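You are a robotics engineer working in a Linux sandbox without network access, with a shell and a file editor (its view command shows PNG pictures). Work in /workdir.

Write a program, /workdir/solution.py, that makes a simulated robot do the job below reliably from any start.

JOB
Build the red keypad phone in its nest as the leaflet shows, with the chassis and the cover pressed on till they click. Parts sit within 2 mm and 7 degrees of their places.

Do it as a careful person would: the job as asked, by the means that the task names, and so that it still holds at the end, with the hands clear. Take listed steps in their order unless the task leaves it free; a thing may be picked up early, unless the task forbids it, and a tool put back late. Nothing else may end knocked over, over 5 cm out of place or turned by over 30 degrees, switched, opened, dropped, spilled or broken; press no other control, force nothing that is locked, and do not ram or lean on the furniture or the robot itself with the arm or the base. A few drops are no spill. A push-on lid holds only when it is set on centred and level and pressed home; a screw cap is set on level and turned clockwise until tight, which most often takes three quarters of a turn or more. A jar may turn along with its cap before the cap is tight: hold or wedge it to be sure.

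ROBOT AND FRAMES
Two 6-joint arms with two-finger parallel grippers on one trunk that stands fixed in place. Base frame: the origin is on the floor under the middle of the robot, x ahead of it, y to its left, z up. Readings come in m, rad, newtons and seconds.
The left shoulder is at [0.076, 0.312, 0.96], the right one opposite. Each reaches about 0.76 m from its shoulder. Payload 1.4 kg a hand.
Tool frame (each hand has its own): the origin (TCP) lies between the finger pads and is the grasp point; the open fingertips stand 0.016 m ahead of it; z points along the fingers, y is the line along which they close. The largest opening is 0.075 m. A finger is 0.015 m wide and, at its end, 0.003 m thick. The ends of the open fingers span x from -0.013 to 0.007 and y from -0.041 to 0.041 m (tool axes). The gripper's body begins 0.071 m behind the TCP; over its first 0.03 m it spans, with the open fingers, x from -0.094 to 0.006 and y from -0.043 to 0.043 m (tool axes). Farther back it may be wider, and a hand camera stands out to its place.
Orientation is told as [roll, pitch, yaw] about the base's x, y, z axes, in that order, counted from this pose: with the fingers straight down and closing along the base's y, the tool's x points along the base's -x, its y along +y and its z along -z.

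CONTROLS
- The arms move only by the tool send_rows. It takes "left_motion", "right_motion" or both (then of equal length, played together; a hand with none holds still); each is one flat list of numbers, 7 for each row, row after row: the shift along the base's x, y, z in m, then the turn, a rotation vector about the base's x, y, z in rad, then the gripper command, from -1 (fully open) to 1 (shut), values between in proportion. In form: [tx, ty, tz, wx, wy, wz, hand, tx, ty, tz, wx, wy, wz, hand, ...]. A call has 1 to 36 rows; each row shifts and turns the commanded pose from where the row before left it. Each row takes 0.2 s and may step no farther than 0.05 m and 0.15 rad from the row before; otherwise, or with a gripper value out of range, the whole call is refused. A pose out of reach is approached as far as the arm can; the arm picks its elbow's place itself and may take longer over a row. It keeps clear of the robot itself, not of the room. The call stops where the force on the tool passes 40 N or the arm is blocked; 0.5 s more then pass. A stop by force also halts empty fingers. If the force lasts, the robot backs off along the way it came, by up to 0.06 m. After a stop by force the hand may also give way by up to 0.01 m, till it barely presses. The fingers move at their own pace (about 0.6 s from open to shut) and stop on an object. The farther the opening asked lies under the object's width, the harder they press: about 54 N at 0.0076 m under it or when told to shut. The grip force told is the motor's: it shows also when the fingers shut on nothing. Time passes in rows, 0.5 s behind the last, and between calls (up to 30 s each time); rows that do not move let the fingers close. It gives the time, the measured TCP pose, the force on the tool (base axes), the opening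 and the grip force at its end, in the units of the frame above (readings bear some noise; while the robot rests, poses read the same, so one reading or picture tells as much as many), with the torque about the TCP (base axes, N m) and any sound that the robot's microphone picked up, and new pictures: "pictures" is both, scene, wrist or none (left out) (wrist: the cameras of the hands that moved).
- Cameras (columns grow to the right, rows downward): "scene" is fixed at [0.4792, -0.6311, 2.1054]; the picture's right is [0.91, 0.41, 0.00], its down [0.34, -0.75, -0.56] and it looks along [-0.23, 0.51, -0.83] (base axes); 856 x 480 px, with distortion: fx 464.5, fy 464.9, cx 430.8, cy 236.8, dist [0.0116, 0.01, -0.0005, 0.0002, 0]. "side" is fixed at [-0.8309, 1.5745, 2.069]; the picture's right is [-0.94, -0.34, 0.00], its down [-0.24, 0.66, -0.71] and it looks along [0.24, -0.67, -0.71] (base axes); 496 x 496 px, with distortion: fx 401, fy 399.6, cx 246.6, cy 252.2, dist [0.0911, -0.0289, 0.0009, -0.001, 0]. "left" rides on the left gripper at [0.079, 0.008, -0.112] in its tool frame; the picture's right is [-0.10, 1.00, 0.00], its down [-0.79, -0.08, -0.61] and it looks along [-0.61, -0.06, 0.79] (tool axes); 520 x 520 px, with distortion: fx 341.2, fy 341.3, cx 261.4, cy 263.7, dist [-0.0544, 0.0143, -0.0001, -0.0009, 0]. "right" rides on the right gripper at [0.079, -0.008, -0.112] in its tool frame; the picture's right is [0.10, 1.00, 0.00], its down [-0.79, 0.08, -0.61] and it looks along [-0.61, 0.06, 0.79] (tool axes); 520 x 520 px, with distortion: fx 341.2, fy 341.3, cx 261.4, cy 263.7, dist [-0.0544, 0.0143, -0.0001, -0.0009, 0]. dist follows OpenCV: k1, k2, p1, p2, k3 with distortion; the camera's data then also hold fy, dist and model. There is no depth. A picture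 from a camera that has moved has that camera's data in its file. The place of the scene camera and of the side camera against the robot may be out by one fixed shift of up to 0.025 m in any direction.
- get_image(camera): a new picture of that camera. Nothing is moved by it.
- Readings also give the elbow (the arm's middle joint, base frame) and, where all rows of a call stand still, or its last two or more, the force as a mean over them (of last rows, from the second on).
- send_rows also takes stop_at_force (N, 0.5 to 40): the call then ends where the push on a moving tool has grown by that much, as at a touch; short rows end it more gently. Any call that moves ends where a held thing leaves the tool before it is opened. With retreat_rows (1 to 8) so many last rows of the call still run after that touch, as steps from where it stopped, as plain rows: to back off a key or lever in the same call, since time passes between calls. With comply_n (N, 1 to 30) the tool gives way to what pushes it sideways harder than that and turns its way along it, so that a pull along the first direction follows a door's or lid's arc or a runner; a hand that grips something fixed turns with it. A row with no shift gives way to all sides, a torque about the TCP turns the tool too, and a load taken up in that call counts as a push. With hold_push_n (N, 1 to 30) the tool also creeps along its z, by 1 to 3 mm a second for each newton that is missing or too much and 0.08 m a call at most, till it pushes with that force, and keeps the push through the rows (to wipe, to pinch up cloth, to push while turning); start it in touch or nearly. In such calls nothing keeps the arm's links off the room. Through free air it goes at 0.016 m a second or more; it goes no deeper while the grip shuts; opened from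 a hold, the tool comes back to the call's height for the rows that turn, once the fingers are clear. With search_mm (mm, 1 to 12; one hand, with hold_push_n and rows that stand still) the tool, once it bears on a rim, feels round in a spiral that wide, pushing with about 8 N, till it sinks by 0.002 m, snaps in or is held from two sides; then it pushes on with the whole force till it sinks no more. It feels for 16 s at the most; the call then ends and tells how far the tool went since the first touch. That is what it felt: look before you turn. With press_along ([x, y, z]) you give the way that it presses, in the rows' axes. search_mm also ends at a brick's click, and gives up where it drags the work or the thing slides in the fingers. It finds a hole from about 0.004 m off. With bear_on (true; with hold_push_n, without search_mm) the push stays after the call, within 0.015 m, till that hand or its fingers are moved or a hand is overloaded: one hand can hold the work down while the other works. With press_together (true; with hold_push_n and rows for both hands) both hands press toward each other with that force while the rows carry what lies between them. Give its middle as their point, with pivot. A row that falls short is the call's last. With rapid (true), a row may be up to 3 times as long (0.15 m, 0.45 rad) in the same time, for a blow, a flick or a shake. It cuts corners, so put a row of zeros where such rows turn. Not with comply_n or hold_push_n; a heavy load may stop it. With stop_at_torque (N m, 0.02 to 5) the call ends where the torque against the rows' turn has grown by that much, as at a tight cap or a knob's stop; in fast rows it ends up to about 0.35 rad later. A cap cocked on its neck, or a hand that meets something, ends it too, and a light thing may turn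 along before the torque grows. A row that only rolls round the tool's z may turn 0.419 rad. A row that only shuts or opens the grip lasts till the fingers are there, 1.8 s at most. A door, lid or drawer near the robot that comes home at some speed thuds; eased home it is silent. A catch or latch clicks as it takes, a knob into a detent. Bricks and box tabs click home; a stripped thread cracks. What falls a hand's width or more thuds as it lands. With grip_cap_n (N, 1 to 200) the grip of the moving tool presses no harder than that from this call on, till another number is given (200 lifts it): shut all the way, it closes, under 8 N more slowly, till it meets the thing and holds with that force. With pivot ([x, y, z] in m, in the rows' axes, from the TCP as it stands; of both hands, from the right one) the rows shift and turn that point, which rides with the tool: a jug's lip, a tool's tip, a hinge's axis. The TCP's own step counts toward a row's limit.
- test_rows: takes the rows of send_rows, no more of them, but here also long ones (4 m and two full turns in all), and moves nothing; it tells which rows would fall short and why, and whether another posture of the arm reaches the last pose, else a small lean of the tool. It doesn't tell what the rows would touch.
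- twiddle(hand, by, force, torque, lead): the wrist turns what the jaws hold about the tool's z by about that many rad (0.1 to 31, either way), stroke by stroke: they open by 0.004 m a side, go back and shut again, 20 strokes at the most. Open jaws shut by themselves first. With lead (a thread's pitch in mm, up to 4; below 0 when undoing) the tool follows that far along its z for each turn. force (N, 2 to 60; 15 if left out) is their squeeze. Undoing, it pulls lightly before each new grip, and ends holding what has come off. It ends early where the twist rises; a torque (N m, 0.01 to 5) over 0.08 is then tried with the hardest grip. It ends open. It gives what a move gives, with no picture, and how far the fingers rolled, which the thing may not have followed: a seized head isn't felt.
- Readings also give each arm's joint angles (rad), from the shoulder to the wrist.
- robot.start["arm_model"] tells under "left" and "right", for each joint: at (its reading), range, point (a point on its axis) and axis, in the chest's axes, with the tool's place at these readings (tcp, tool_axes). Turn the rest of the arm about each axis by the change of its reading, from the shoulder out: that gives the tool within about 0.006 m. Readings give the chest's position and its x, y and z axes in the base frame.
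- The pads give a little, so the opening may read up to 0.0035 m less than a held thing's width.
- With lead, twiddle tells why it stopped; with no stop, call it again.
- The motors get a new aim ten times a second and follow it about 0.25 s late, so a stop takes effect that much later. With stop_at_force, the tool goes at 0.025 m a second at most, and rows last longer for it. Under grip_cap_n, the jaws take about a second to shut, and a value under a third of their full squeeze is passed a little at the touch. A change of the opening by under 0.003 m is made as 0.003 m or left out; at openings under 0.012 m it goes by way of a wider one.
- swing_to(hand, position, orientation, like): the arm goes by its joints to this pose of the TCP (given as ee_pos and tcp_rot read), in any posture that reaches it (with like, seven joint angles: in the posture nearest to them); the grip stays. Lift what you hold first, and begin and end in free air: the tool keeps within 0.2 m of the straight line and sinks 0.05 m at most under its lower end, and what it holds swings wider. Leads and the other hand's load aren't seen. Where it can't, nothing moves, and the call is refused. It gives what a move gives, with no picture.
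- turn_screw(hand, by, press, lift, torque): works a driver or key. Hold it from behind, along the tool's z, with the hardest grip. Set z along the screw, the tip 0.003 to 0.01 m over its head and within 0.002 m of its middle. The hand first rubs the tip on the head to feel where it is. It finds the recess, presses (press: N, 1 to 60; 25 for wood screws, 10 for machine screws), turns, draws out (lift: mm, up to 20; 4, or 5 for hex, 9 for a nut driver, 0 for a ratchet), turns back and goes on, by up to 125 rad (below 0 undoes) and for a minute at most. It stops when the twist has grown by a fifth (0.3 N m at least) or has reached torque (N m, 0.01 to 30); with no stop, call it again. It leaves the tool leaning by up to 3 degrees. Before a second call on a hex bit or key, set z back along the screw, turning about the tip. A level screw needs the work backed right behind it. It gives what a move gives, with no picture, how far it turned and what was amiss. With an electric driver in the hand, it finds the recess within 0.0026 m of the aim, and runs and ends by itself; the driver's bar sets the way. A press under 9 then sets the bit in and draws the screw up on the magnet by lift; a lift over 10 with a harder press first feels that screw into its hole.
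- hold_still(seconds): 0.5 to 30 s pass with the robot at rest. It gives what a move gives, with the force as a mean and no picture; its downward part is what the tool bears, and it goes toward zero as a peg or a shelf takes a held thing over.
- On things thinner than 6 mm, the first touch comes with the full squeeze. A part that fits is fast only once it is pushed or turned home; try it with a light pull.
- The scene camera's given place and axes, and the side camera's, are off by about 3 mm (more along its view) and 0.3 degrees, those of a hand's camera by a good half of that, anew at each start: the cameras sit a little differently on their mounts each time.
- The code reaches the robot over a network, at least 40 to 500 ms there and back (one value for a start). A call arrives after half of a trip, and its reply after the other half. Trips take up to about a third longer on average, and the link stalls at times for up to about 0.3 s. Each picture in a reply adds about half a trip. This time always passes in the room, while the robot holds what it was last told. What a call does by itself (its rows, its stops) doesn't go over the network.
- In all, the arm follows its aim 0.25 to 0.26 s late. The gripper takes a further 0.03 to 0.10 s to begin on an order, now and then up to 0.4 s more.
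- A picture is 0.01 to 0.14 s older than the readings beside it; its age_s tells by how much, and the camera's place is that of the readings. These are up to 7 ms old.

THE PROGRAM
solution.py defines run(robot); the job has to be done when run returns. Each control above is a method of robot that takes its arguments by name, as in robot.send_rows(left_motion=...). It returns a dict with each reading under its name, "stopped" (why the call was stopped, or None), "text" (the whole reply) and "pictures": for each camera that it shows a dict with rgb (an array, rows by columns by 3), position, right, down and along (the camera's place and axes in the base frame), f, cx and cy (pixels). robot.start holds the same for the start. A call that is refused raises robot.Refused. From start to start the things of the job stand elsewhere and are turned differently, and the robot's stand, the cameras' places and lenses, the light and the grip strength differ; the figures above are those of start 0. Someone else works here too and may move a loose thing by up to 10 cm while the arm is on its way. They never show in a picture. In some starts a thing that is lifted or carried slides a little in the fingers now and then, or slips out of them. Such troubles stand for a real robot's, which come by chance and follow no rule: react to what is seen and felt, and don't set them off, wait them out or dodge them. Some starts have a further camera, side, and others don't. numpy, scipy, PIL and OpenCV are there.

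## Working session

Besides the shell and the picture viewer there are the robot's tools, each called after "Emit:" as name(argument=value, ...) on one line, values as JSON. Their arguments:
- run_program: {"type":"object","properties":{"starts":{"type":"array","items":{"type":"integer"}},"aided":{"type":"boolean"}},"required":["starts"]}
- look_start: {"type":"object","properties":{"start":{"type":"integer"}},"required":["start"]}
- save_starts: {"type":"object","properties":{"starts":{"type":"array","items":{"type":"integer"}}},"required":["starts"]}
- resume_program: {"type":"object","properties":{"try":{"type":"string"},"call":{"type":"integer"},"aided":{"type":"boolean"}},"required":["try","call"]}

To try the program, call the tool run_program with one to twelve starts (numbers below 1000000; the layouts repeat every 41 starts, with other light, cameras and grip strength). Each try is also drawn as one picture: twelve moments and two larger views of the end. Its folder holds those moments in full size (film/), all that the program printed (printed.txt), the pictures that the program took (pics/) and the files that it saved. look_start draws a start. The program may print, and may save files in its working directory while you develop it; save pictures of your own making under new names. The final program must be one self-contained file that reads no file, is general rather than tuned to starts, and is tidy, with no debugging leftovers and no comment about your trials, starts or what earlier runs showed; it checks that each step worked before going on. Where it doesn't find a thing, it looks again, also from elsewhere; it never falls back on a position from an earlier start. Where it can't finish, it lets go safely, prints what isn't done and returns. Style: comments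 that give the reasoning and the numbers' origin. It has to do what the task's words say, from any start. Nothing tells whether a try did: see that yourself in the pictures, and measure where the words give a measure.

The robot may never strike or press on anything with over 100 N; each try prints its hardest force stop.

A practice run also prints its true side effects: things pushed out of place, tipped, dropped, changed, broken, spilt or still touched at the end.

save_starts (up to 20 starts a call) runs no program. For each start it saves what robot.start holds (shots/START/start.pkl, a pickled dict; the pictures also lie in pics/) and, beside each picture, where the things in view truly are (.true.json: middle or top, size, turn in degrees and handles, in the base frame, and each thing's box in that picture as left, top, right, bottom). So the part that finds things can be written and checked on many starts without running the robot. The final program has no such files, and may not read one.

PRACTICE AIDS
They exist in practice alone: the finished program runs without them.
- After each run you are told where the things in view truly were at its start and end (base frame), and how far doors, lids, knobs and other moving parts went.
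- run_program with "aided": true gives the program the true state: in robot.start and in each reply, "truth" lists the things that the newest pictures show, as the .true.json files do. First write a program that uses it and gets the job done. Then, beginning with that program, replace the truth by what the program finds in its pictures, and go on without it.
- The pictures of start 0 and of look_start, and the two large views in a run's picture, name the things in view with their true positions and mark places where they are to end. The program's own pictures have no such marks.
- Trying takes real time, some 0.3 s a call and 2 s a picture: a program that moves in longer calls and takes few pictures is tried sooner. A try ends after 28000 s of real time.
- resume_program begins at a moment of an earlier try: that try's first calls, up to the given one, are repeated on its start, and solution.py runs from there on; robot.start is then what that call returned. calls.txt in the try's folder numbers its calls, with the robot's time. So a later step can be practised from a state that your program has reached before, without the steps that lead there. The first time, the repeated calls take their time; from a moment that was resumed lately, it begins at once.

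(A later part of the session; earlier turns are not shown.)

```bash
cd /workdir && cat src/25_models.py src/30_vision.py
```

```text
# The parts as measured in close pictures, in mm. A part's x runs from the earpiece end of the
# phone to its microphone end, and its origin is the middle of its underside.
SHAPES = {
    'left mat': Shape(slab(190, 300, 0, 3, BLUE, radius=8)),
    'right mat': Shape(slab(190, 300, 0, 3, BLUE, radius=8)),
    'nest': Shape(slab(163.5, 91.7, 0, 8.05, PLATE, trust=0), patch(163.5, 91.7, 8.1, PLATE, trust=0.5),
                  patch(9, 52, 9.0, YELLOW, (-75.6, 0)),
                  *[slab(25, 5, 8.1, 11.4, BLACK, (x * 55.1, y * 30.1)) for x in (-1, 1) for y in (-1, 1)],
                  *[slab(4.9, 16.4, 8.1, 11.4, BLACK, (x * 65.25, y * 19.6)) for x in (-1, 1) for y in (-1, 1)]),
    'face shell': Shape(slab(124.2, 54.2, 0, 4.1, RED, radius=8, wall=1.5),
                        patch(34.8, 33.8, 2.1, SMOKE, (-23.45, 0), 1), patch(2.9, 11.8, 2.1, SMOKE, (-53.4, 0), 1.4),
                        *[patch(6.5, 11.6, 2.1, SMOKE, (7.45 + 8.2 * row, y), 1.2)
                          for row in range(5) for y in (-13, 0, 13)]),
    'earpiece': Shape(slab(9.8, 18, 0.6, 4.5, BLACK), patch(7.85, 15.3, 5.15, STEEL),
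                      *[patch(2, 2.3, 5.3, GOLD, (0, y)) for y in (-5, 5)]),
    'microphone': Shape(slab(9, 12.9, 1.1, 4.85, ORANGE), disc(5.8, 5.25, STEEL)),
    'display': Shape(slab(42, 39.9, 0, 5.05, STEEL, trust=0), patch(42, 39.9, 5.1, STEEL),
                     patch(15.7, 18, 5.35, ORANGE, (13.3, 0)), patch(3.1, 14, 5.4, BLACK, (6.9, 0))),
    'keypad': Shape(slab(44, 42, 0, 4.55, WHITE, trust=0), patch(44, 42, 4.6, WHITE), patch(2.9, 24, 5.1, GREEN, (-20, 0)),
                    *[disc(3.05, 5, GREY, (7.95 * row + 0.4, y)) for row in range(-2, 3) for y in (-13, 0, 13)]),
    'main board': Shape(slab(116.2, 47.3, 0.3, 1.25, GREEN), patch(32, 30, 3.2, STEEL, (-26, 0)),
                        patch(18, 21, 3.2, STEEL, (17, -6.5)), patch(7.7, 8.6, 2.95, STEEL, (54.1, 0))),
    'chassis': Shape(slab(124, 54, 0, 7.1, GREY, radius=8), slab(17.6, 27.5, 7.1, 11, SLATE, (-2.8, 0)),
                     slab(17.7, 27.6, 11, 11.9, STEEL, (-2.8, 0), wall=0.9),
                     *[patch(1.7, 2.7, 11.5, GOLD, (x, y)) for x in (-5.4, -2.8, -0.2) for y in (-4, 4)],
                     *[patch(3.3, 2.1, 7.5, GOLD, (10.3, y)) for y in (-4, 0, 4)],
                     ridge(13.3, 11.3, 7.8, (-50.6, 15.6)), ridge(15.3, 15.3, 7.8, (-50.6, -8)),
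                     ridge(17.3, 26.3, 7.8, (-33, 0)), ridge(11.3, 18.3, 7.8, (-17.8, 0)),
                     ridge(40.3, 46.3, 7.8, (27.6, 0)), ridge(9.3, 32.3, 7.8, (53.6, 0))),
    'vibration motor': Shape(slab(8.9, 16.1, 2.6, 4.2, BRASS), slab(8.9, 16.1, 0.7, 2.6, GREEN),
                             patch(5.2, 12.6, 4.45, PLATE, radius=1)),
    'torch lamp': Shape(slab(11, 9.1, 0.3, 5.45, WHITE), disc(4.2, 5.9, YELLOW)),
    'camera': Shape(slab(13, 13, 1.2, 4.8, BLACK), slab(13, 13, 0, 1.2, GREEN)),
    'aerial': Shape(slab(6.8, 29.9, 0.4, 5.8, ORANGE)),
    'loudspeaker': Shape(slab(14.6, 23.6, 0.5, 5.7, NAVY), patch(9.9, 19.1, 6, SLATE, radius=3.5)),
    'test card': Shape(slab(15.1, 24.9, 0.3, 0.8, TEAL), patch(15.1, 16.8, 0.85, YELLOW, (0, -4.05))),
    'small battery': Shape(slab(38.1, 44.1, 0.5, 5.75, BLACK), patch(7.3, 40.4, 6.3, YELLOW, (-13.55, 0))),
    'battery cover': Shape(slab(124, 54, 0, 8.1, RED, radius=8), disc(6.8, 9, WHITE, (-50.6, 15.55)),
                           disc(9, 9, SMOKE, (-50.65, -8.1))),
}

# Each mat is a kit tray: its parts lie on risers at these spots, about 10 mm over the bench.
RISER_TOP = {'left mat': 10, 'right mat': 10.3}
KITS = {'left mat': {'face shell': (0, -108.1), 'main board': (0, -22.2), 'display': (-42.1, 56),
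                     'keypad': (42.1, 56), 'earpiece': (-42.1, 122.1), 'microphone': (42.1, 122.1)},
        'right mat': {'small battery': (-56, 51.9), 'aerial': (6.1, 51.9), 'loudspeaker': (58.1, 51.9),
                      'camera': (-66.1, 120), 'torch lamp': (-22, 120), 'vibration motor': (22.1, 120),
                      'test card': (66.2, 120)}}

# ------------------------------------------------------------------ seeing

SURE = (0, 0, 0, 0, 0, 0)


def tints(rgb):
    """Colours as log ratios of red and blue to green, which shade leaves alone, and log brightness."""
    logs = np.log(np.asarray(rgb, np.float32) + 12)
    return np.stack([logs[..., 0] - logs[..., 1], logs[..., 2] - logs[..., 1], logs.mean(-1)], -1)


def hues(rgb):
    """Tints with the brightness played down: a shadow can reverse its step at an edge, but not the hue's."""
    return tints(rgb) * np.float32([1, 1, 0.4])


class Thing:
    """A rigid thing: its shape, and its place in the frame of its host.

    The host is what carries it (a mat, the nest, the chassis, a hand), or None for what lies
    on the bench. Pictures may move the place away from the expected one as far as the doubt
    allows: the standard deviations of three shifts (mm) and three turns (degrees), in its own axes.
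    """

    def __init__(self, name, shape, place, doubt=SURE, host=None):
        self.name, self.shape = name, shape
        self.put(place, doubt, host)

    def put(self, place, doubt, host=None):
        self.place, self.expected, self.host = place, place, host
        self.doubt = np.array(doubt, float) * [MM, MM, MM, DEG, DEG, DEG]

    def chain(self):
        return [self] + (self.host.chain() if self.host else [])

    @property
    def frame(self):
        return self.host.frame @ self.place if self.host else self.place


class View:
    """One picture of a hand's camera; the camera is a Thing riding on the hand."""

    def __init__(self, picture, camera, opening):
        self.camera, self.opening, self.cast = camera, opening, np.zeros(3)
        self.rgb = picture['rgb']
        self.size = np.array(self.rgb.shape[1::-1])
        self.focal = np.array([picture['f'], picture.get('fy', picture['f'])])
        self.centre = np.array([picture['cx'], picture['cy']])
        self.dist = np.array(picture.get('dist', np.zeros(5)), float)
        self.smooth = cv2.GaussianBlur(self.rgb.astype(np.float32), (0, 0), 0.6)
        self.free = self.free_of_hand()
        # How much darker a pixel is than its surroundings, scaled to compare with the step at an edge.
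        light = np.log(self.smooth.mean(2) + 12)
        self.darkness = 250 * (cv2.GaussianBlur(light, (0, 0), 2.5) - cv2.GaussianBlur(light, (0, 0), 0.9))

    def pixels(self, points):
        """Where points, given in the camera's axes, show in the picture."""
        depth = np.maximum(points[..., 2], 1e-3)
        x, y = np.clip(points[..., 0] / depth, -2, 2), np.clip(points[..., 1] / depth, -2, 2)
        k1, k2, p1, p2, k3 = self.dist
        r2 = x * x + y * y
        gain = 1 + r2 * (k1 + r2 * (k2 + r2 * k3))
        bent = np.stack([x * gain + 2 * p1 * x * y + p2 * (r2 + 2 * x * x),
                         y * gain + p1 * (r2 + 2 * y * y) + 2 * p2 * x * y], -1)
        return bent * self.focal + self.centre

    def project(self, points):
        return self.pixels(apply(inverse(self.camera.frame), points))

    def free_of_hand(self, margin=3):
        """Mask of the pixels that neither fingers nor gripper body hide."""
        hidden = np.zeros(self.rgb.shape[:2], np.uint8)
        for side in (-1, 1):
            for piece in FINGER_PIECES:
                corners = finger_points(piece, side, self.opening)
                outline = self.pixels(apply(inverse(self.camera.place), corners))
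                cv2.fillConvexPoly(hidden, cv2.convexHull(np.round(outline).astype(np.int32)), 1)
        hidden[int(self.centre[1] + BODY_BELOW * self.focal[1]):] = 1
        hidden[[0, -1]] = hidden[:, [0, -1]] = 1
        return cv2.dilate(hidden, np.ones((2 * margin + 1,) * 2, np.uint8)) == 0

    def shows(self, pixels):
        index = np.clip(np.round(pixels), 0, self.size - 1).astype(int)
        return self.free[index[..., 1], index[..., 0]]

    def colours(self, pixels):
        grid = pixels.astype(np.float32)
        return cv2.remap(self.smooth, grid[..., 0], grid[..., 1], cv2.INTER_CUBIC,
                         borderMode=cv2.BORDER_REPLICATE)


def cast(things, origin, rays):
    """Trace rays through the things' blocks: (length, colour, thing index) of the first hits."""
    length = np.where(rays[:, 2] < 0, (BENCH_Z - origin[2]) / np.minimum(rays[:, 2], -1e-6), 1e3)
    colour = np.tile(np.array(BENCH, float), (len(rays), 1))
    owner = np.full(len(rays), -1)
    for number, thing in enumerate(things):
        shape, back = thing.shape, inverse(thing.frame)
        start = apply(back, origin)
        local = rays @ back[:3, :3].T
        rate = 1 / np.where(np.abs(local) < 1e-9, 1e-9, local)
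        a, b = (shape.low.min(0) - start) * rate, (shape.high.max(0) - start) * rate
        near = np.nonzero(np.minimum(a, b).max(1) <= np.maximum(a, b).min(1))[0]
        if not len(near):
            continue
        low, high, middle, straight, radius, wall = (values[:len(shape.colour)] for values in (
            shape.low, shape.high, shape.middle, shape.straight, shape.radius, shape.wall))
        a, b = (low - start) * rate[near, None], (high - start) * rate[near, None]
        entries = np.minimum(a, b)
        entry, leave = entries.max(2), np.maximum(a, b).min(2)
        on_top = entries[..., 2] == entry
        # How far inside the rounded outline the ray is, on entering and on leaving a block.
        inside = []
        for way in (entry, leave):
            beyond = np.abs(start[:2] + way[..., None] * local[near, None, :2] - middle) - straight
            outside = np.maximum(beyond, 0)
            inside.append(radius - np.hypot(outside[..., 0], outside[..., 1]) - np.minimum(beyond.max(2), 0))
        hits = (entry <= leave) & (entry > 0) & (np.maximum(*inside) > -1e-7)
        hollow = inside[0] > wall
        on_top = np.where(hollow, inside[1] > 1e-6, on_top)
        entry = np.where(hits, np.where(hollow, leave, entry), np.inf)
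        block, rows = entry.argmin(1), np.arange(len(near))
        first = entry[rows, block] < length[near]
        rows, block, near = rows[first], block[first], near[first]
        length[near], owner[near] = entry[rows, block], number
        colour[near] = shape.colour[block] * np.where(on_top[rows, block], 1, SIDE_SHADE)[:, None]
    return length, colour, owner


class Edges:
    """The points of the things' edges that a view should show, with the colour step at each."""

    def __init__(self, view, things, tracked=None):
        self.view, self.things = view, things
        camera = view.camera.frame
        found = []
        for number, thing in enumerate(things):
            if tracked is not None and thing not in tracked:
                continue
            shape, to_camera = thing.shape, inverse(camera) @ thing.frame
            points = apply(to_camera, shape.points)
            pixels = view.pixels(points)
            along = view.pixels(apply(to_camera, shape.points + shape.along * shape.spacing[:, None])) - pixels
            spacing = np.linalg.norm(along, axis=1) + 1e-9
            # About one point in 3.5 px: closer ones would only repeat each other.
            keep = (points[:, 2] > 0.03) & view.shows(pixels) & (shape.lot < spacing / (3.5 if shape.size[0] > 0.03 else 1.5))
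            normal = along[keep, ::-1] / spacing[keep, None] * [-1, 1]
            found.append((np.full(keep.sum(), number), np.nonzero(keep)[0], points[keep], normal, shape.lines[keep]))
        owner, index, points, normal, lines = (np.concatenate(column) for column in zip(*found))
        across = np.array([-2.2, -0.7, 0.7, 2.2])
        rays = np.repeat((points / points[:, 2:])[:, None], 4, 1)
        rays[..., :2] += normal[:, None] * across[:, None] / view.focal
        depth, colour, hit = cast(things, camera[:3, 3], rays.reshape(-1, 3) @ camera[:3, :3].T)
        depth, colour, hit = depth.reshape(-1, 4), colour.reshape(-1, 4, 3), hit.reshape(-1, 4)
        steps = np.diff(hues(colour), axis=1)
        # The three steps' strengths, in brightness or in hue, on the scale of the colour values.
        sizes = np.maximum(np.linalg.norm(np.diff(colour, axis=1), axis=2), 300 * np.linalg.norm(steps[..., :2], axis=2))
        strength, beside = sizes[:, 1], sizes[:, [0, 2]].max(1)
        seen = (hit[:, 1:3] == owner[:, None]).any(1) & (depth[:, 1:3].min(1) > points[:, 2] - 1.5 * MM)
        # A second edge right beside this one would pull it off its place.
        keep = seen & np.where(lines, sizes.max(1) < 45, (strength > 45) & (beside < 0.6 * strength))
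        strength[lines] = 120
        self.owner, self.index, self.normal = owner[keep], index[keep], normal[keep]
        self.lines = lines[keep]
        self.step = steps[keep, 1] / (np.linalg.norm(steps[keep, 1], axis=1, keepdims=True) + 1e-9)
        self.trust = np.minimum(strength[keep] / 120, 1) / (1 + 3 * beside[keep] / strength[keep])
        self.local = np.zeros((len(self.owner), 3))
        for number in np.unique(self.owner):
            mine = self.owner == number
            self.local[mine] = things[number].shape.points[self.index[mine]]
            self.trust[mine] *= things[number].shape.trust[self.index[mine]]

    def in_camera(self):
        points, back = np.zeros_like(self.local), inverse(self.view.camera.frame)
        for number in np.unique(self.owner):
            mine = self.owner == number
            points[mine] = apply(back @ self.things[number].frame, self.local[mine])
        return points

    def search(self, reach):
        """Find each edge in the picture, up to reach pixels to either side."""
        pixels = self.view.pixels(self.in_camera())
        across = np.arange(-reach - 1, reach + 1.01, 0.5)
        line = pixels[:, None] + self.normal[:, None] * across[:, None]
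        sideways = (self.normal[:, ::-1] * [1, -1])[:, None]
        profile = sum(self.view.colours(line + sideways * shift) for shift in (-1, 0, 1)) / 3
        size = np.linalg.norm(profile[:, 2:] - profile[:, :-2], axis=2)
        hue = hues(np.maximum(profile, 0))
        slope = cv2.blur(hue[:, 2:] - hue[:, :-2], (3, 1))
        match = (slope * self.step[:, None]).sum(2) / (np.linalg.norm(slope, axis=2) + 1e-6)
        score = size * np.clip(0.3 + match, 0, 1)
        if self.lines.any():
            grid = line[self.lines, 1:-1].astype(np.float32)
            score[self.lines] = cv2.remap(self.view.darkness, grid[..., 0], grid[..., 1], cv2.INTER_CUBIC).clip(0)
        middle = score[:, 1:-1]
        peaks = (middle >= score[:, :-2]) & (middle > score[:, 2:]) & self.view.shows(line[:, 2:-2])
        ranked = np.sqrt(middle) * peaks * np.exp(-0.5 * (across[2:-2] / reach) ** 2)
        best, rows = ranked.argmax(1) + 1, np.arange(len(pixels))
        before, peak, after = score[rows, best - 1], score[rows, best], score[rows, best + 1]
        fine = np.clip(0.25 * (before - after) / np.minimum(before - 2 * peak + after, -1e-6), -0.5, 0.5)
        self.found = pixels + self.normal * (across[best + 1] + fine)[:, None]
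        self.weight = self.trust * (ranked.max(1) > 0) * np.clip((peak - 4) / 16, 0, 1)

    def misses(self):
        return ((self.view.pixels(self.in_camera()) - self.found) * self.normal).sum(1)

    def slopes(self, free):
        """How each miss changes with a step of each of the free things."""
        camera, points = self.view.camera, self.in_camera()
        push = np.c_[self.normal * self.view.focal, np.zeros(len(points))] / points[:, 2:]
        push[:, 2] = -(push[:, :2] * points[:, :2]).sum(1) / points[:, 2]
        columns = []
        for thing in free:
            moved = np.array([thing in other.chain() for other in self.things], float)[self.owner]
            moved -= thing in camera.chain()
            to_thing = inverse(thing.frame) @ camera.frame
            local_push = push @ to_thing[:3, :3].T * moved[:, None]
            columns += [local_push, np.cross(apply(to_thing, points), local_push)]
        return np.hstack(columns)

    def agreement(self, thing=None, within=1.0):
        """(share, number) of the expected edge points that the picture has where they should be."""
        mine = np.ones(len(self.owner), bool) if thing is None else self.owner == self.things.index(thing)
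        good = (np.abs(self.misses()) < within) & (self.weight > 0.25 * self.trust) & mine
        return self.trust[good].sum() / max(self.trust[mine].sum(), 1e-6), int(good.sum())


def fit(view, things, free, reaches, tracked=None):
    """Move the free things, within their doubt, till the edges lie on those of the picture."""
    firmness = np.concatenate([1 / np.maximum(thing.doubt, 1e-7) ** 2 for thing in free])
    for number, reach in enumerate(reaches):
        if number == 0 or reaches[number - 1] > 3:
            edges = Edges(view, things, tracked)
        if len(edges.owner) < 8:
            return None
        edges.search(reach)
        for scale in (reach / 2, reach / 3, reach / 4):
            misses, slopes = edges.misses(), edges.slopes(free)
            # Neighbouring points err together, so each counts as if it were good to a pixel only.
            weight = edges.weight / (1 + (misses / scale) ** 2) ** 2 / max(1, reach / 3) ** 2
            off = np.concatenate([step_between(thing.expected, thing.place) for thing in free])
            normal = slopes.T @ (slopes * weight[:, None]) + np.diag(firmness)
            steps = -np.linalg.solve(normal, slopes.T @ (weight * misses) + firmness * off)
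            for thing, step in zip(free, steps.reshape(-1, 6)):
                thing.place = nudged(thing.place, step)
    edges.spread = np.linalg.inv(normal)
    return edges


def likeness(edges, points, pick, blur):
    """How well the picture bears out the picked edge points, for each set of places in the camera's axes."""
    view = edges.view
    blurred = cv2.GaussianBlur(hues(view.smooth), (0, 0), blur)
    slope = np.dstack([cv2.Sobel(blurred, -1, 1, 0), cv2.Sobel(blurred, -1, 0, 1)]) / 8
    slope *= view.free[..., None] / (np.linalg.norm(slope, axis=2, keepdims=True) + 0.035 / blur)
    dark = cv2.GaussianBlur(view.darkness.clip(0), (0, 0), 0.7 * blur)
    slope = np.dstack([slope, view.free * dark / (dark + 10)])
    wanted = np.c_[(edges.normal[pick, :, None] * edges.step[pick, None]).reshape(-1, 6), edges.lines[pick]]
    wanted = wanted.astype(np.float32)
    scores = []
    for batch in np.array_split(points, 1 + len(points) // 500):
        index = np.clip(np.round(view.pixels(batch)), 0, view.size - 1).astype(int)
        scores.append(np.maximum(np.einsum('tpc,pc->tp', slope[index[..., 1], index[..., 0]], wanted), 0).mean(1))
    return np.concatenate(scores)


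def strongest(edges, count):
    """A spread of the most trusted edge points."""
    return np.argsort(-edges.trust * (1 + np.cos(np.arange(len(edges.trust)) * 2.4)))[:count]


def camera_turns(view, things, span, tracked=None, count=3):
    """The turns of the camera, up to span about each axis, that best lay the edges on the picture."""
    edges = Edges(view, things, tracked)
    if len(edges.owner) < 8:
        return []
    pick = strongest(edges, 220)
    # 0.8 degrees are 5 px, the width of the blurred edges; a roll moves them half as far.
    tilts, rolls = (np.arange(-round(span / step), round(span / step) + 1) * step
                    for step in (0.8 * DEG, 1.6 * DEG))
    turns = np.stack(np.meshgrid(tilts, tilts, rolls), -1).reshape(-1, 3)
    scores = likeness(edges, edges.in_camera()[pick].astype(np.float32) @ turn(turns).astype(np.float32), pick, 2.5)
    best = []
    while len(best) < count and scores.max() > 0:
        best.append(turns[scores.argmax()])
        scores[np.linalg.norm((turns - best[-1]) * [1, 1, 0.5], axis=1) < 1.7 * DEG] = 0
    return best


def slide_to_fit(view, things, part):
    """Try the part at all shifts and turns in its own plane, up to three times its doubt, and keep the best."""
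    edges = Edges(view, things, [part])
    if len(edges.owner) < 4:
        return
    pick = strongest(edges, 120)
    # Steps of about a pixel at the part's rim.
    pace = np.array([0.4 * MM, 0.4 * MM, 0.8 * MM / np.hypot(*part.shape.size[:2])])
    doubt = np.maximum(part.doubt[[0, 1, 5]], pace / 3)
    counts = np.minimum(np.round(3 * doubt / pace), [12, 12, 6])
    steps = np.stack(np.meshgrid(*[np.arange(-count, count + 1) for count in counts]), -1).reshape(-1, 3) * pace
    moved = edges.local[pick] @ turn(steps[:, 2:] * [0, 0, -1]) + (steps * [1, 1, 0])[:, None]
    scores = likeness(edges, apply(inverse(view.camera.frame) @ part.frame, moved).astype(np.float32), pick, 0.7)
    x, y, yaw = steps[(scores * (1 - 0.01 * ((steps / doubt) ** 2).sum(1))).argmax()]
    part.place = part.place @ flat_pose(x, y, 0, yaw)
```

```bash
cd /workdir && cat src/35_find.py src/40_arm.py
```

```text
# ----------------------------------------------------------------- finding

def colour_cast(views):
    """What a camera adds to the tints, judged by the bench, which fills most of a view from above."""
    seen = np.concatenate([tints(view.smooth[view.free][::7]) for view in views]) - tints(BENCH)
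    cast_now = np.zeros(3)
    for width in (0.25, 0.15, 0.08):
        cast_now = np.median(seen[np.abs(seen - cast_now)[:, :2].max(1) < width], 0)
    return cast_now


def unlikeness(seen, colour):
    """0 for the same colour, 1 for another one. Glare pales strong colours, shadows darken all."""
    wanted = tints(colour)
    off = seen - wanted
    spread = 0.09 + 0.3 * np.hypot(wanted[..., 0], wanted[..., 1])
    return 1 - np.exp(-0.5 * ((off[..., :2] ** 2).sum(-1) / spread ** 2 + (off[..., 2] / 0.55) ** 2))


def sightings(view, group, others, area, cell, count=3):
    """Likely places (score, frame) of group[0], with what it carries, in the area (x0, x1, y0, y1).

    The picture is laid flat on the level of the thing's top, and the thing's colours as seen
    from above are slid over it at every turn. A cell counts as far as it looks more like the
    thing than like the grounds; a band round the thing counts against it if it looks alike too.
    """
    thing = group[0]
    frame, size = thing.frame, thing.shape.size
    radius = np.hypot(*size[:2]) / 2 + 3 * cell
    half = int(radius / cell)
    xs, ys = (np.arange(low - half * cell, high + half * cell, cell) for low, high in (area[:2], area[2:]))
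    level = frame[2, 3] + thing.shape.high[0, 2]
    grid = np.stack(np.broadcast_arrays(xs[:, None], ys, level), -1)
    pixels, eye = view.project(grid), view.camera.frame[:3, 3]
    seen, shown = tints(view.colours(pixels)) - view.cast, view.shows(pixels)
    behind = cast(others, eye, (grid - eye).reshape(-1, 3))[1].reshape(grid.shape)
    grounds = [behind, BENCH] + [BLUE] * bool(others and thing.name not in KITS)
    ground = np.min([unlikeness(seen, colour) for colour in grounds], 0)

    steps = np.arange(-2 * half, 2 * half + 1) * cell / 2
    spots = apply(frame, np.stack(np.broadcast_arrays(steps[:, None], steps, size[2]), -1).reshape(-1, 3))
    above = frame[:3, 3] + [0, 0, 50]
    _, colours, owner = cast(group, above, spots - above)
    covered = (owner >= 0).reshape(len(steps), -1).astype(np.float32)
    palette, which, amount = np.unique(colours[owner >= 0], axis=0, return_inverse=True, return_counts=True)
    layers = []
    for number, colour in enumerate(palette):
        gain = (ground - unlikeness(seen, colour)) * shown
        if amount[number] >= 8:
            stencil = np.zeros(len(owner), np.float32)
            stencil[np.nonzero(owner >= 0)[0][which.ravel() == number]] = 1
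            # The small marks tell which way round the thing lies, so they count the more.
            layers.append((gain, stencil.reshape(covered.shape) * min(3, float(amount.max() / amount[number]) ** 0.5)))
        if number == amount.argmax():
            layers.append((-np.maximum(gain, 0), cv2.dilate(covered, np.ones((9, 9))) - covered))

    turn_step = min(15 * DEG, 1.5 * cell / radius)
    yaws = np.linspace(-np.pi, np.pi, 2 * int(np.pi / turn_step), endpoint=False)
    best, best_yaw = -np.inf, 0
    for yaw in yaws:
        warp = cv2.getRotationMatrix2D((2 * half, 2 * half), yaw / DEG, 1)
        score = sum(cv2.matchTemplate(gain.astype(np.float32), cv2.blur(cv2.warpAffine(stencil, warp, covered.shape),
                                                                        (3, 3))[::2, ::2], cv2.TM_CCORR)
                    for gain, stencil in layers) / covered.sum() * 4
        best, best_yaw = np.maximum(best, score), np.where(score > best, yaw, best_yaw)
    found = []
    rows, columns = np.indices(best.shape)
    while len(found) < count and best.max() > 0.1:
        row, column = np.unravel_index(best.argmax(), best.shape)
        found.append((best.max(), flat_pose(xs[row + half], ys[column + half], frame[2, 3], best_yaw[row, column])))
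        best[np.hypot(rows - row, columns - column) * cell < size[:2].min() / 2 + cell] = 0
    return found


def settle_camera(views):
    """Correct the camera's place on the hand by the outline of the open fingers in these views."""
    view, camera = views[0], views[0].camera
    # The dark fingers stay put while the ground changes, so the brightest picture shows them clean.
    bright = np.max([other.smooth.max(2) for other in views], 0)
    corners = np.array([finger_points(FINGER_OUTLINE, side, view.opening) for side in (-1, 1)])
    spots = [(a, b, share) for a, b, count in ((0, 1, 5), (1, 2, 25), (3, 4, 20), (4, 5, 15), (0, 3, 2))
             for share in np.linspace(0.15, 0.8, count)]
    points = np.concatenate([[side[a] + (side[b] - side[a]) * share for a, b, share in spots] for side in corners])
    ahead = points + 1e-3 * np.concatenate([[side[b] - side[a] for a, b, _ in spots] for side in corners])
    inner = np.repeat([finger_points([(0, 2, -10)], side, view.opening)[0] for side in (-1, 1)], len(spots), 0)
    given, step = camera.place, np.zeros(6)
    firmness = np.repeat([1 / (1.5 * MM) ** 2, 1 / (0.17 * DEG) ** 2], 3)

    def shown(where, step):
        return view.pixels(apply(inverse(nudged(given, step)), where))

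    for reach in (14, 10, 8, 6, 4, 3, 2, 2):
        pixels = shown(points, step)
        normal = (shown(ahead, step) - pixels)[:, ::-1] * [-1, 1]
        normal *= np.sign(((pixels - shown(inner, step)) * normal).sum(1, keepdims=True))
        normal /= np.linalg.norm(normal, axis=1, keepdims=True)
        across = np.arange(-reach, reach + 0.01, 0.25)
        grid = (pixels[:, None] + normal[:, None] * across[:, None]).astype(np.float32)
        profile = cv2.remap(bright, grid[..., 0], grid[..., 1], cv2.INTER_CUBIC)
        rise = np.gradient(profile, axis=1) * (profile < 170)
        peak = np.maximum(rise - 0.7 * rise.max(1, keepdims=True), 0) + 1e-9
        peak *= np.abs(across - across[rise.argmax(1), None]) < 1.5
        misses = -(peak * across).sum(1) / peak.sum(1)
        weight = 4 * (rise.max(1) > 4) / (1 + (misses / (reach / 8 + 0.1)) ** 2)
        slopes = np.stack([((shown(points, step + 1e-5 * unit) - pixels) * normal).sum(1) / 1e-5 for unit in np.eye(6)], 1)
        step -= np.linalg.solve(slopes.T @ (slopes * weight[:, None]) + np.diag(firmness),
                                slopes.T @ (weight * misses) + firmness * step)
    camera.put(nudged(given, step), SURE, camera.host)
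    for other in views:
        other.free = other.free_of_hand()


# -------------------------------------------------------------------- arms

DOWN = np.diag([-1.0, 1.0, -1.0])       # the tool's axes at roll = pitch = yaw = 0
JOINTS = [0, 1, 3, 4, 5, 6]             # the third of the seven readings is no joint
FULL_OPENING = 0.075
TRAVEL_Z = BENCH_Z + 0.075              # the TCP's height between places: the tips pass 30 mm over the phone
# How far a joint's command runs ahead before the joint follows (friction, and play in the base joint).
SLACK = np.array([6.0, 9.0, 5.5, 5.0, 4.5, 4.0]) * 1e-3


class Trouble(Exception):
    """A step didn't work."""


def tool_axes(yaw, lean=0.0):
    """Fingers down, closing along y at yaw 0, and leaning away from the camera about the closing axis."""
    return turn([0, 0, yaw]) @ turn([0, -lean, 0]) @ DOWN


def raised(frame, height):
    return flat_pose(0, 0, height) @ frame


def line(start, end, pace, least=1):
    """Frames from start (left out) to end, at most pace metres and 0.12 rad apart."""
    shift, swing = end[:3, 3] - start[:3, 3], turn_of(end[:3, :3] @ start[:3, :3].T)
    count = max(least, int(np.ceil(max(np.linalg.norm(shift) / pace, np.linalg.norm(swing) / 0.12))))
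    return [pose(turn(swing * share) @ start[:3, :3], start[:3, 3] + shift * share)
            for share in np.arange(1, count + 1) / count]


class Arm:
    """One arm: its kinematics, its readings, and where its hand truly is."""

    def __init__(self, robot, side):
        self.robot, self.side = robot, side
        start, model = robot.start, robot.start['arm_model'][side]
        chest = pose(np.array(start['chest axes']).T, start['chest position'])
        self.zero, self.limits = np.array(model['at'])[JOINTS], np.array(model['range'])[JOINTS]
        self.pivots = apply(chest, np.array(model['point'])[JOINTS])
        axes = np.array(model['axis'])[JOINTS] @ chest[:3, :3].T
        self.axes = axes / np.linalg.norm(axes, axis=1, keepdims=True)
        self.tool = chest @ pose(nearest_turn(np.array(model['tool_axes']).T), model['tcp'])
        self.hand = Thing(side + ' hand', None, np.eye(4))
        self.error = np.zeros(6)
        self.note(start)
        picture = start['pictures'][side]
        lens = pose(nearest_turn(np.c_[picture['right'], picture['down'], picture['along']]), picture['position'])
        self.camera = Thing(side + ' camera', None, inverse(self.read) @ lens, SURE, self.hand)
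        self.cast = np.zeros(3)
        self.aim, self.grip, self.strain = self.read, -1.0, np.zeros(6)

    def forward(self, joints):
        """The tool's frame at these joint angles, and its motion per joint (shift over turn)."""
        frame, axes, pivots = np.eye(4), [], []
        for axis, pivot, rotation in zip(self.axes, self.pivots, turn(self.axes * (joints - self.zero)[:, None])):
            axes.append(frame[:3, :3] @ axis)
            pivots.append(apply(frame, pivot))
            frame = frame @ pose(rotation, pivot - rotation @ pivot)
        frame = frame @ self.tool
        return frame, np.c_[np.cross(axes, frame[:3, 3] - pivots), axes].T

    def solve(self, frame):
        """The joint angles for a tool frame, elbow up, or None if it is out of reach."""
        joints = np.array([0, 0.7, 1.4, 0.8, np.pi / 2, 0])
        heading = np.arctan2(*(frame[:2, 3] - self.pivots[0, :2])[::-1])
        joints[0] = heading * self.axes[0, 2]
        rest = self.forward(joints)
        joints[5] = wrapped(yaw_of(frame) - yaw_of(rest[0])) * np.sign(rest[1][5, 5])
        for _ in range(25):
            now, motion = self.forward(joints)
            miss = np.r_[frame[:3, 3] - now[:3, 3], turn_of(frame[:3, :3] @ now[:3, :3].T)]
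            if np.abs(miss).max() < 1e-5:
                return joints
            step = motion.T @ np.linalg.solve(motion @ motion.T + 1e-6 * np.eye(6), miss)
            joints = np.clip(joints + step * min(1, 0.5 / np.abs(step).max()), *self.limits.T)
        return None

    def room(self, frame):
        """How far (rad) the joints stay from their limits and the elbow from straight, at a true pose."""
        joints = self.solve(self.read_of(frame))
        if joints is None:
            return -1.0
        return min((joints - self.limits[:, 0]).min(), (self.limits[:, 1] - joints).min(), (joints[2] - 0.4) / 2)

    # The hand's error against its reading is nearly constant in the upright plane of the arm.

    def plane(self, frame):
        return turn([0, 0, np.arctan2(*(frame[:2, 3] - self.pivots[0, :2])[::-1])])

    def true_of(self, read, sign=1):
        plane, error = self.plane(read), sign * self.error
        return pose(turn(plane @ error[3:]) @ read[:3, :3], read[:3, 3] + plane @ error[:3])

    def read_of(self, true):
        return self.true_of(true, -1)

    def learn_error(self, read):
        plane, true = self.plane(read), self.hand.place
        self.error = np.r_[(true[:3, 3] - read[:3, 3]) @ plane, turn_of(true[:3, :3] @ read[:3, :3].T) @ plane]

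    def note(self, reply):
        self.reply, self.opening = reply, reply[self.side + '_opening']
        self.read = pose(Rotation.from_euler('xyz', reply[self.side + '_tcp_rot']).as_matrix() @ DOWN,
                         reply[self.side + '_ee_pos'])
        self.hand.place = self.true_of(self.read)

    def send(self, aims, opening=None, **options):
        """Command these frames, one a row, and return the view at the end."""
        if opening is not None:
            self.grip = float(np.clip(1 - 2 * opening / FULL_OPENING, -1, 1))
        for first in range(0, len(aims), 36):
            rows = []
            for aim in aims[first:first + 36]:
                # The robot takes rows to 0.1 mm, so the running sum is kept of the rounded ones.
                row = np.round(np.r_[aim[:3, 3] - self.aim[:3, 3], turn_of(aim[:3, :3] @ self.aim[:3, :3].T)], 4)
                self.aim = pose(turn(row[3:]) @ self.aim[:3, :3], self.aim[:3, 3] + row[:3])
                rows += row.tolist() + [self.grip]
            last = first + 36 >= len(aims)
            reply = self.robot.send_rows(**{self.side + '_motion': rows, 'pictures': 'wrist' if last else 'none', **options})
            self.note(reply)
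            if reply['stopped'] or 'out of reach' in reply['text']:
                self.aim = self.read
                break
        return reply

    def view(self):
        picture = self.reply['pictures'].get(self.side) or self.robot.get_image(camera=self.side)['pictures'][self.side]
        view = View(picture, self.camera, self.opening)
        view.cast, view.read = self.cast, self.read
        return view

    def route(self, target):
        """Frames up to the travel height, across by the joints, and down to the true pose target."""
        end = self.read_of(target)
        if np.linalg.norm(step_between(self.aim, end) * [1, 1, 0, 0.03, 0.03, 0.03]) < 0.02:
            return line(self.aim, end, 0.02)
        up, over = (raised(frame, max(0, TRAVEL_Z - frame[2, 3])) for frame in (self.aim, end))
        first, last = self.solve(up), self.solve(over)
        if first is None or last is None:
            raise Trouble('out of reach')
        count = int(max(np.linalg.norm(over[:3, 3] - up[:3, 3]) / 0.036,
                        (np.abs(last - first) @ [1, 0, 0.3, 0.5, 0.5, 1]) / 0.125)) + 2
        frames = line(self.aim, up, 0.015) if up[2, 3] > self.aim[2, 3] else []
        for share in np.arange(1, count + 1) / count:
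            frame = self.forward(first + (last - first) * share)[0]
            frame = raised(frame, max(0, TRAVEL_Z - frame[2, 3]))
            frames += line(frames[-1] if frames else self.aim, frame, 0.045)
        return frames + (line(over, end, 0.015, 2) if over[2, 3] > end[2, 3] else [])

    def travel(self, target, opening=None, **options):
        aims = self.route(target)
        ways = np.diff([self.solve(frame) for frame in ([self.aim] + aims)[-2:]], axis=0)[0]
        self.strain = np.clip(ways / SLACK / 2, -1, 1)
        return self.send(aims + aims[-1:], opening, **options)

    def adjust(self, target, opening=None, **options):
        """A small move of the hand to the true pose target.

        A joint that is to move against the way it is strained gets its slack added, so that
        all joints set off together and the hand goes straight.
        """
        true, commanded = self.hand.place, self.solve(self.aim)
        if commanded is None:
            raise Trouble('out of reach')
        wanted, now = self.solve(self.read_of(target)), self.solve(self.read)
        if wanted is None or now is None:
            raise Trouble('out of reach')
        way = wanted - now
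        want = np.tanh(way / 0.002)
        taken_up = 0.7 * (want - self.strain) * np.abs(want)
        self.strain = self.strain + taken_up / 0.7
        start = commanded + taken_up * SLACK
        count = 2 + int(np.linalg.norm(target[:3, 3] - true[:3, 3]) / 0.005 + np.abs(way).max() / 0.08)
        aims = [self.forward(start + way * share)[0] for share in np.arange(1, count + 1) / count]
        return self.send(aims + aims[-1:], opening, **options)

    def miss(self, target):
        """How far (mm) the hand is from a true pose: along and across its jaws, and in height."""
        off = self.hand.place[:3, 3] - target[:3, 3]
        across = target[:3, 1]
        return np.array([off @ np.cross(across, [0, 0, -1]), off @ across, off[2]]) / MM

    def reach(self, target, within, tries=5):
        """Adjust until the readings put the hand within so many mm of the target."""
        for number in range(tries):
            self.adjust(target, pictures='none')
            if (np.abs(self.miss(target)) < within).all():
                break
        return number + 1

    def relax(self, rows, opening, **options):
        """Take the strain off the joints, so that none breaks loose, and then work the fingers."""
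        self.strain = np.zeros(6)
        self.send([self.read], pictures='none')
        return self.send([self.aim] * rows, opening, **options)

    def stir(self, target, depth, radius):
        """Bear down, and circle about the target, wider and then narrower again."""
        centre = raised(self.read_of(target), -depth)
        aims = []
        for row in range(19):
            size = radius * min(1, (row + 1) / 4, (18 - row) / 10)
            aims.append(flat_pose(size * np.cos(row), size * np.sin(row), 0) @ centre)
        self.strain = np.zeros(6)
        return self.send(aims + aims[-1:])
```

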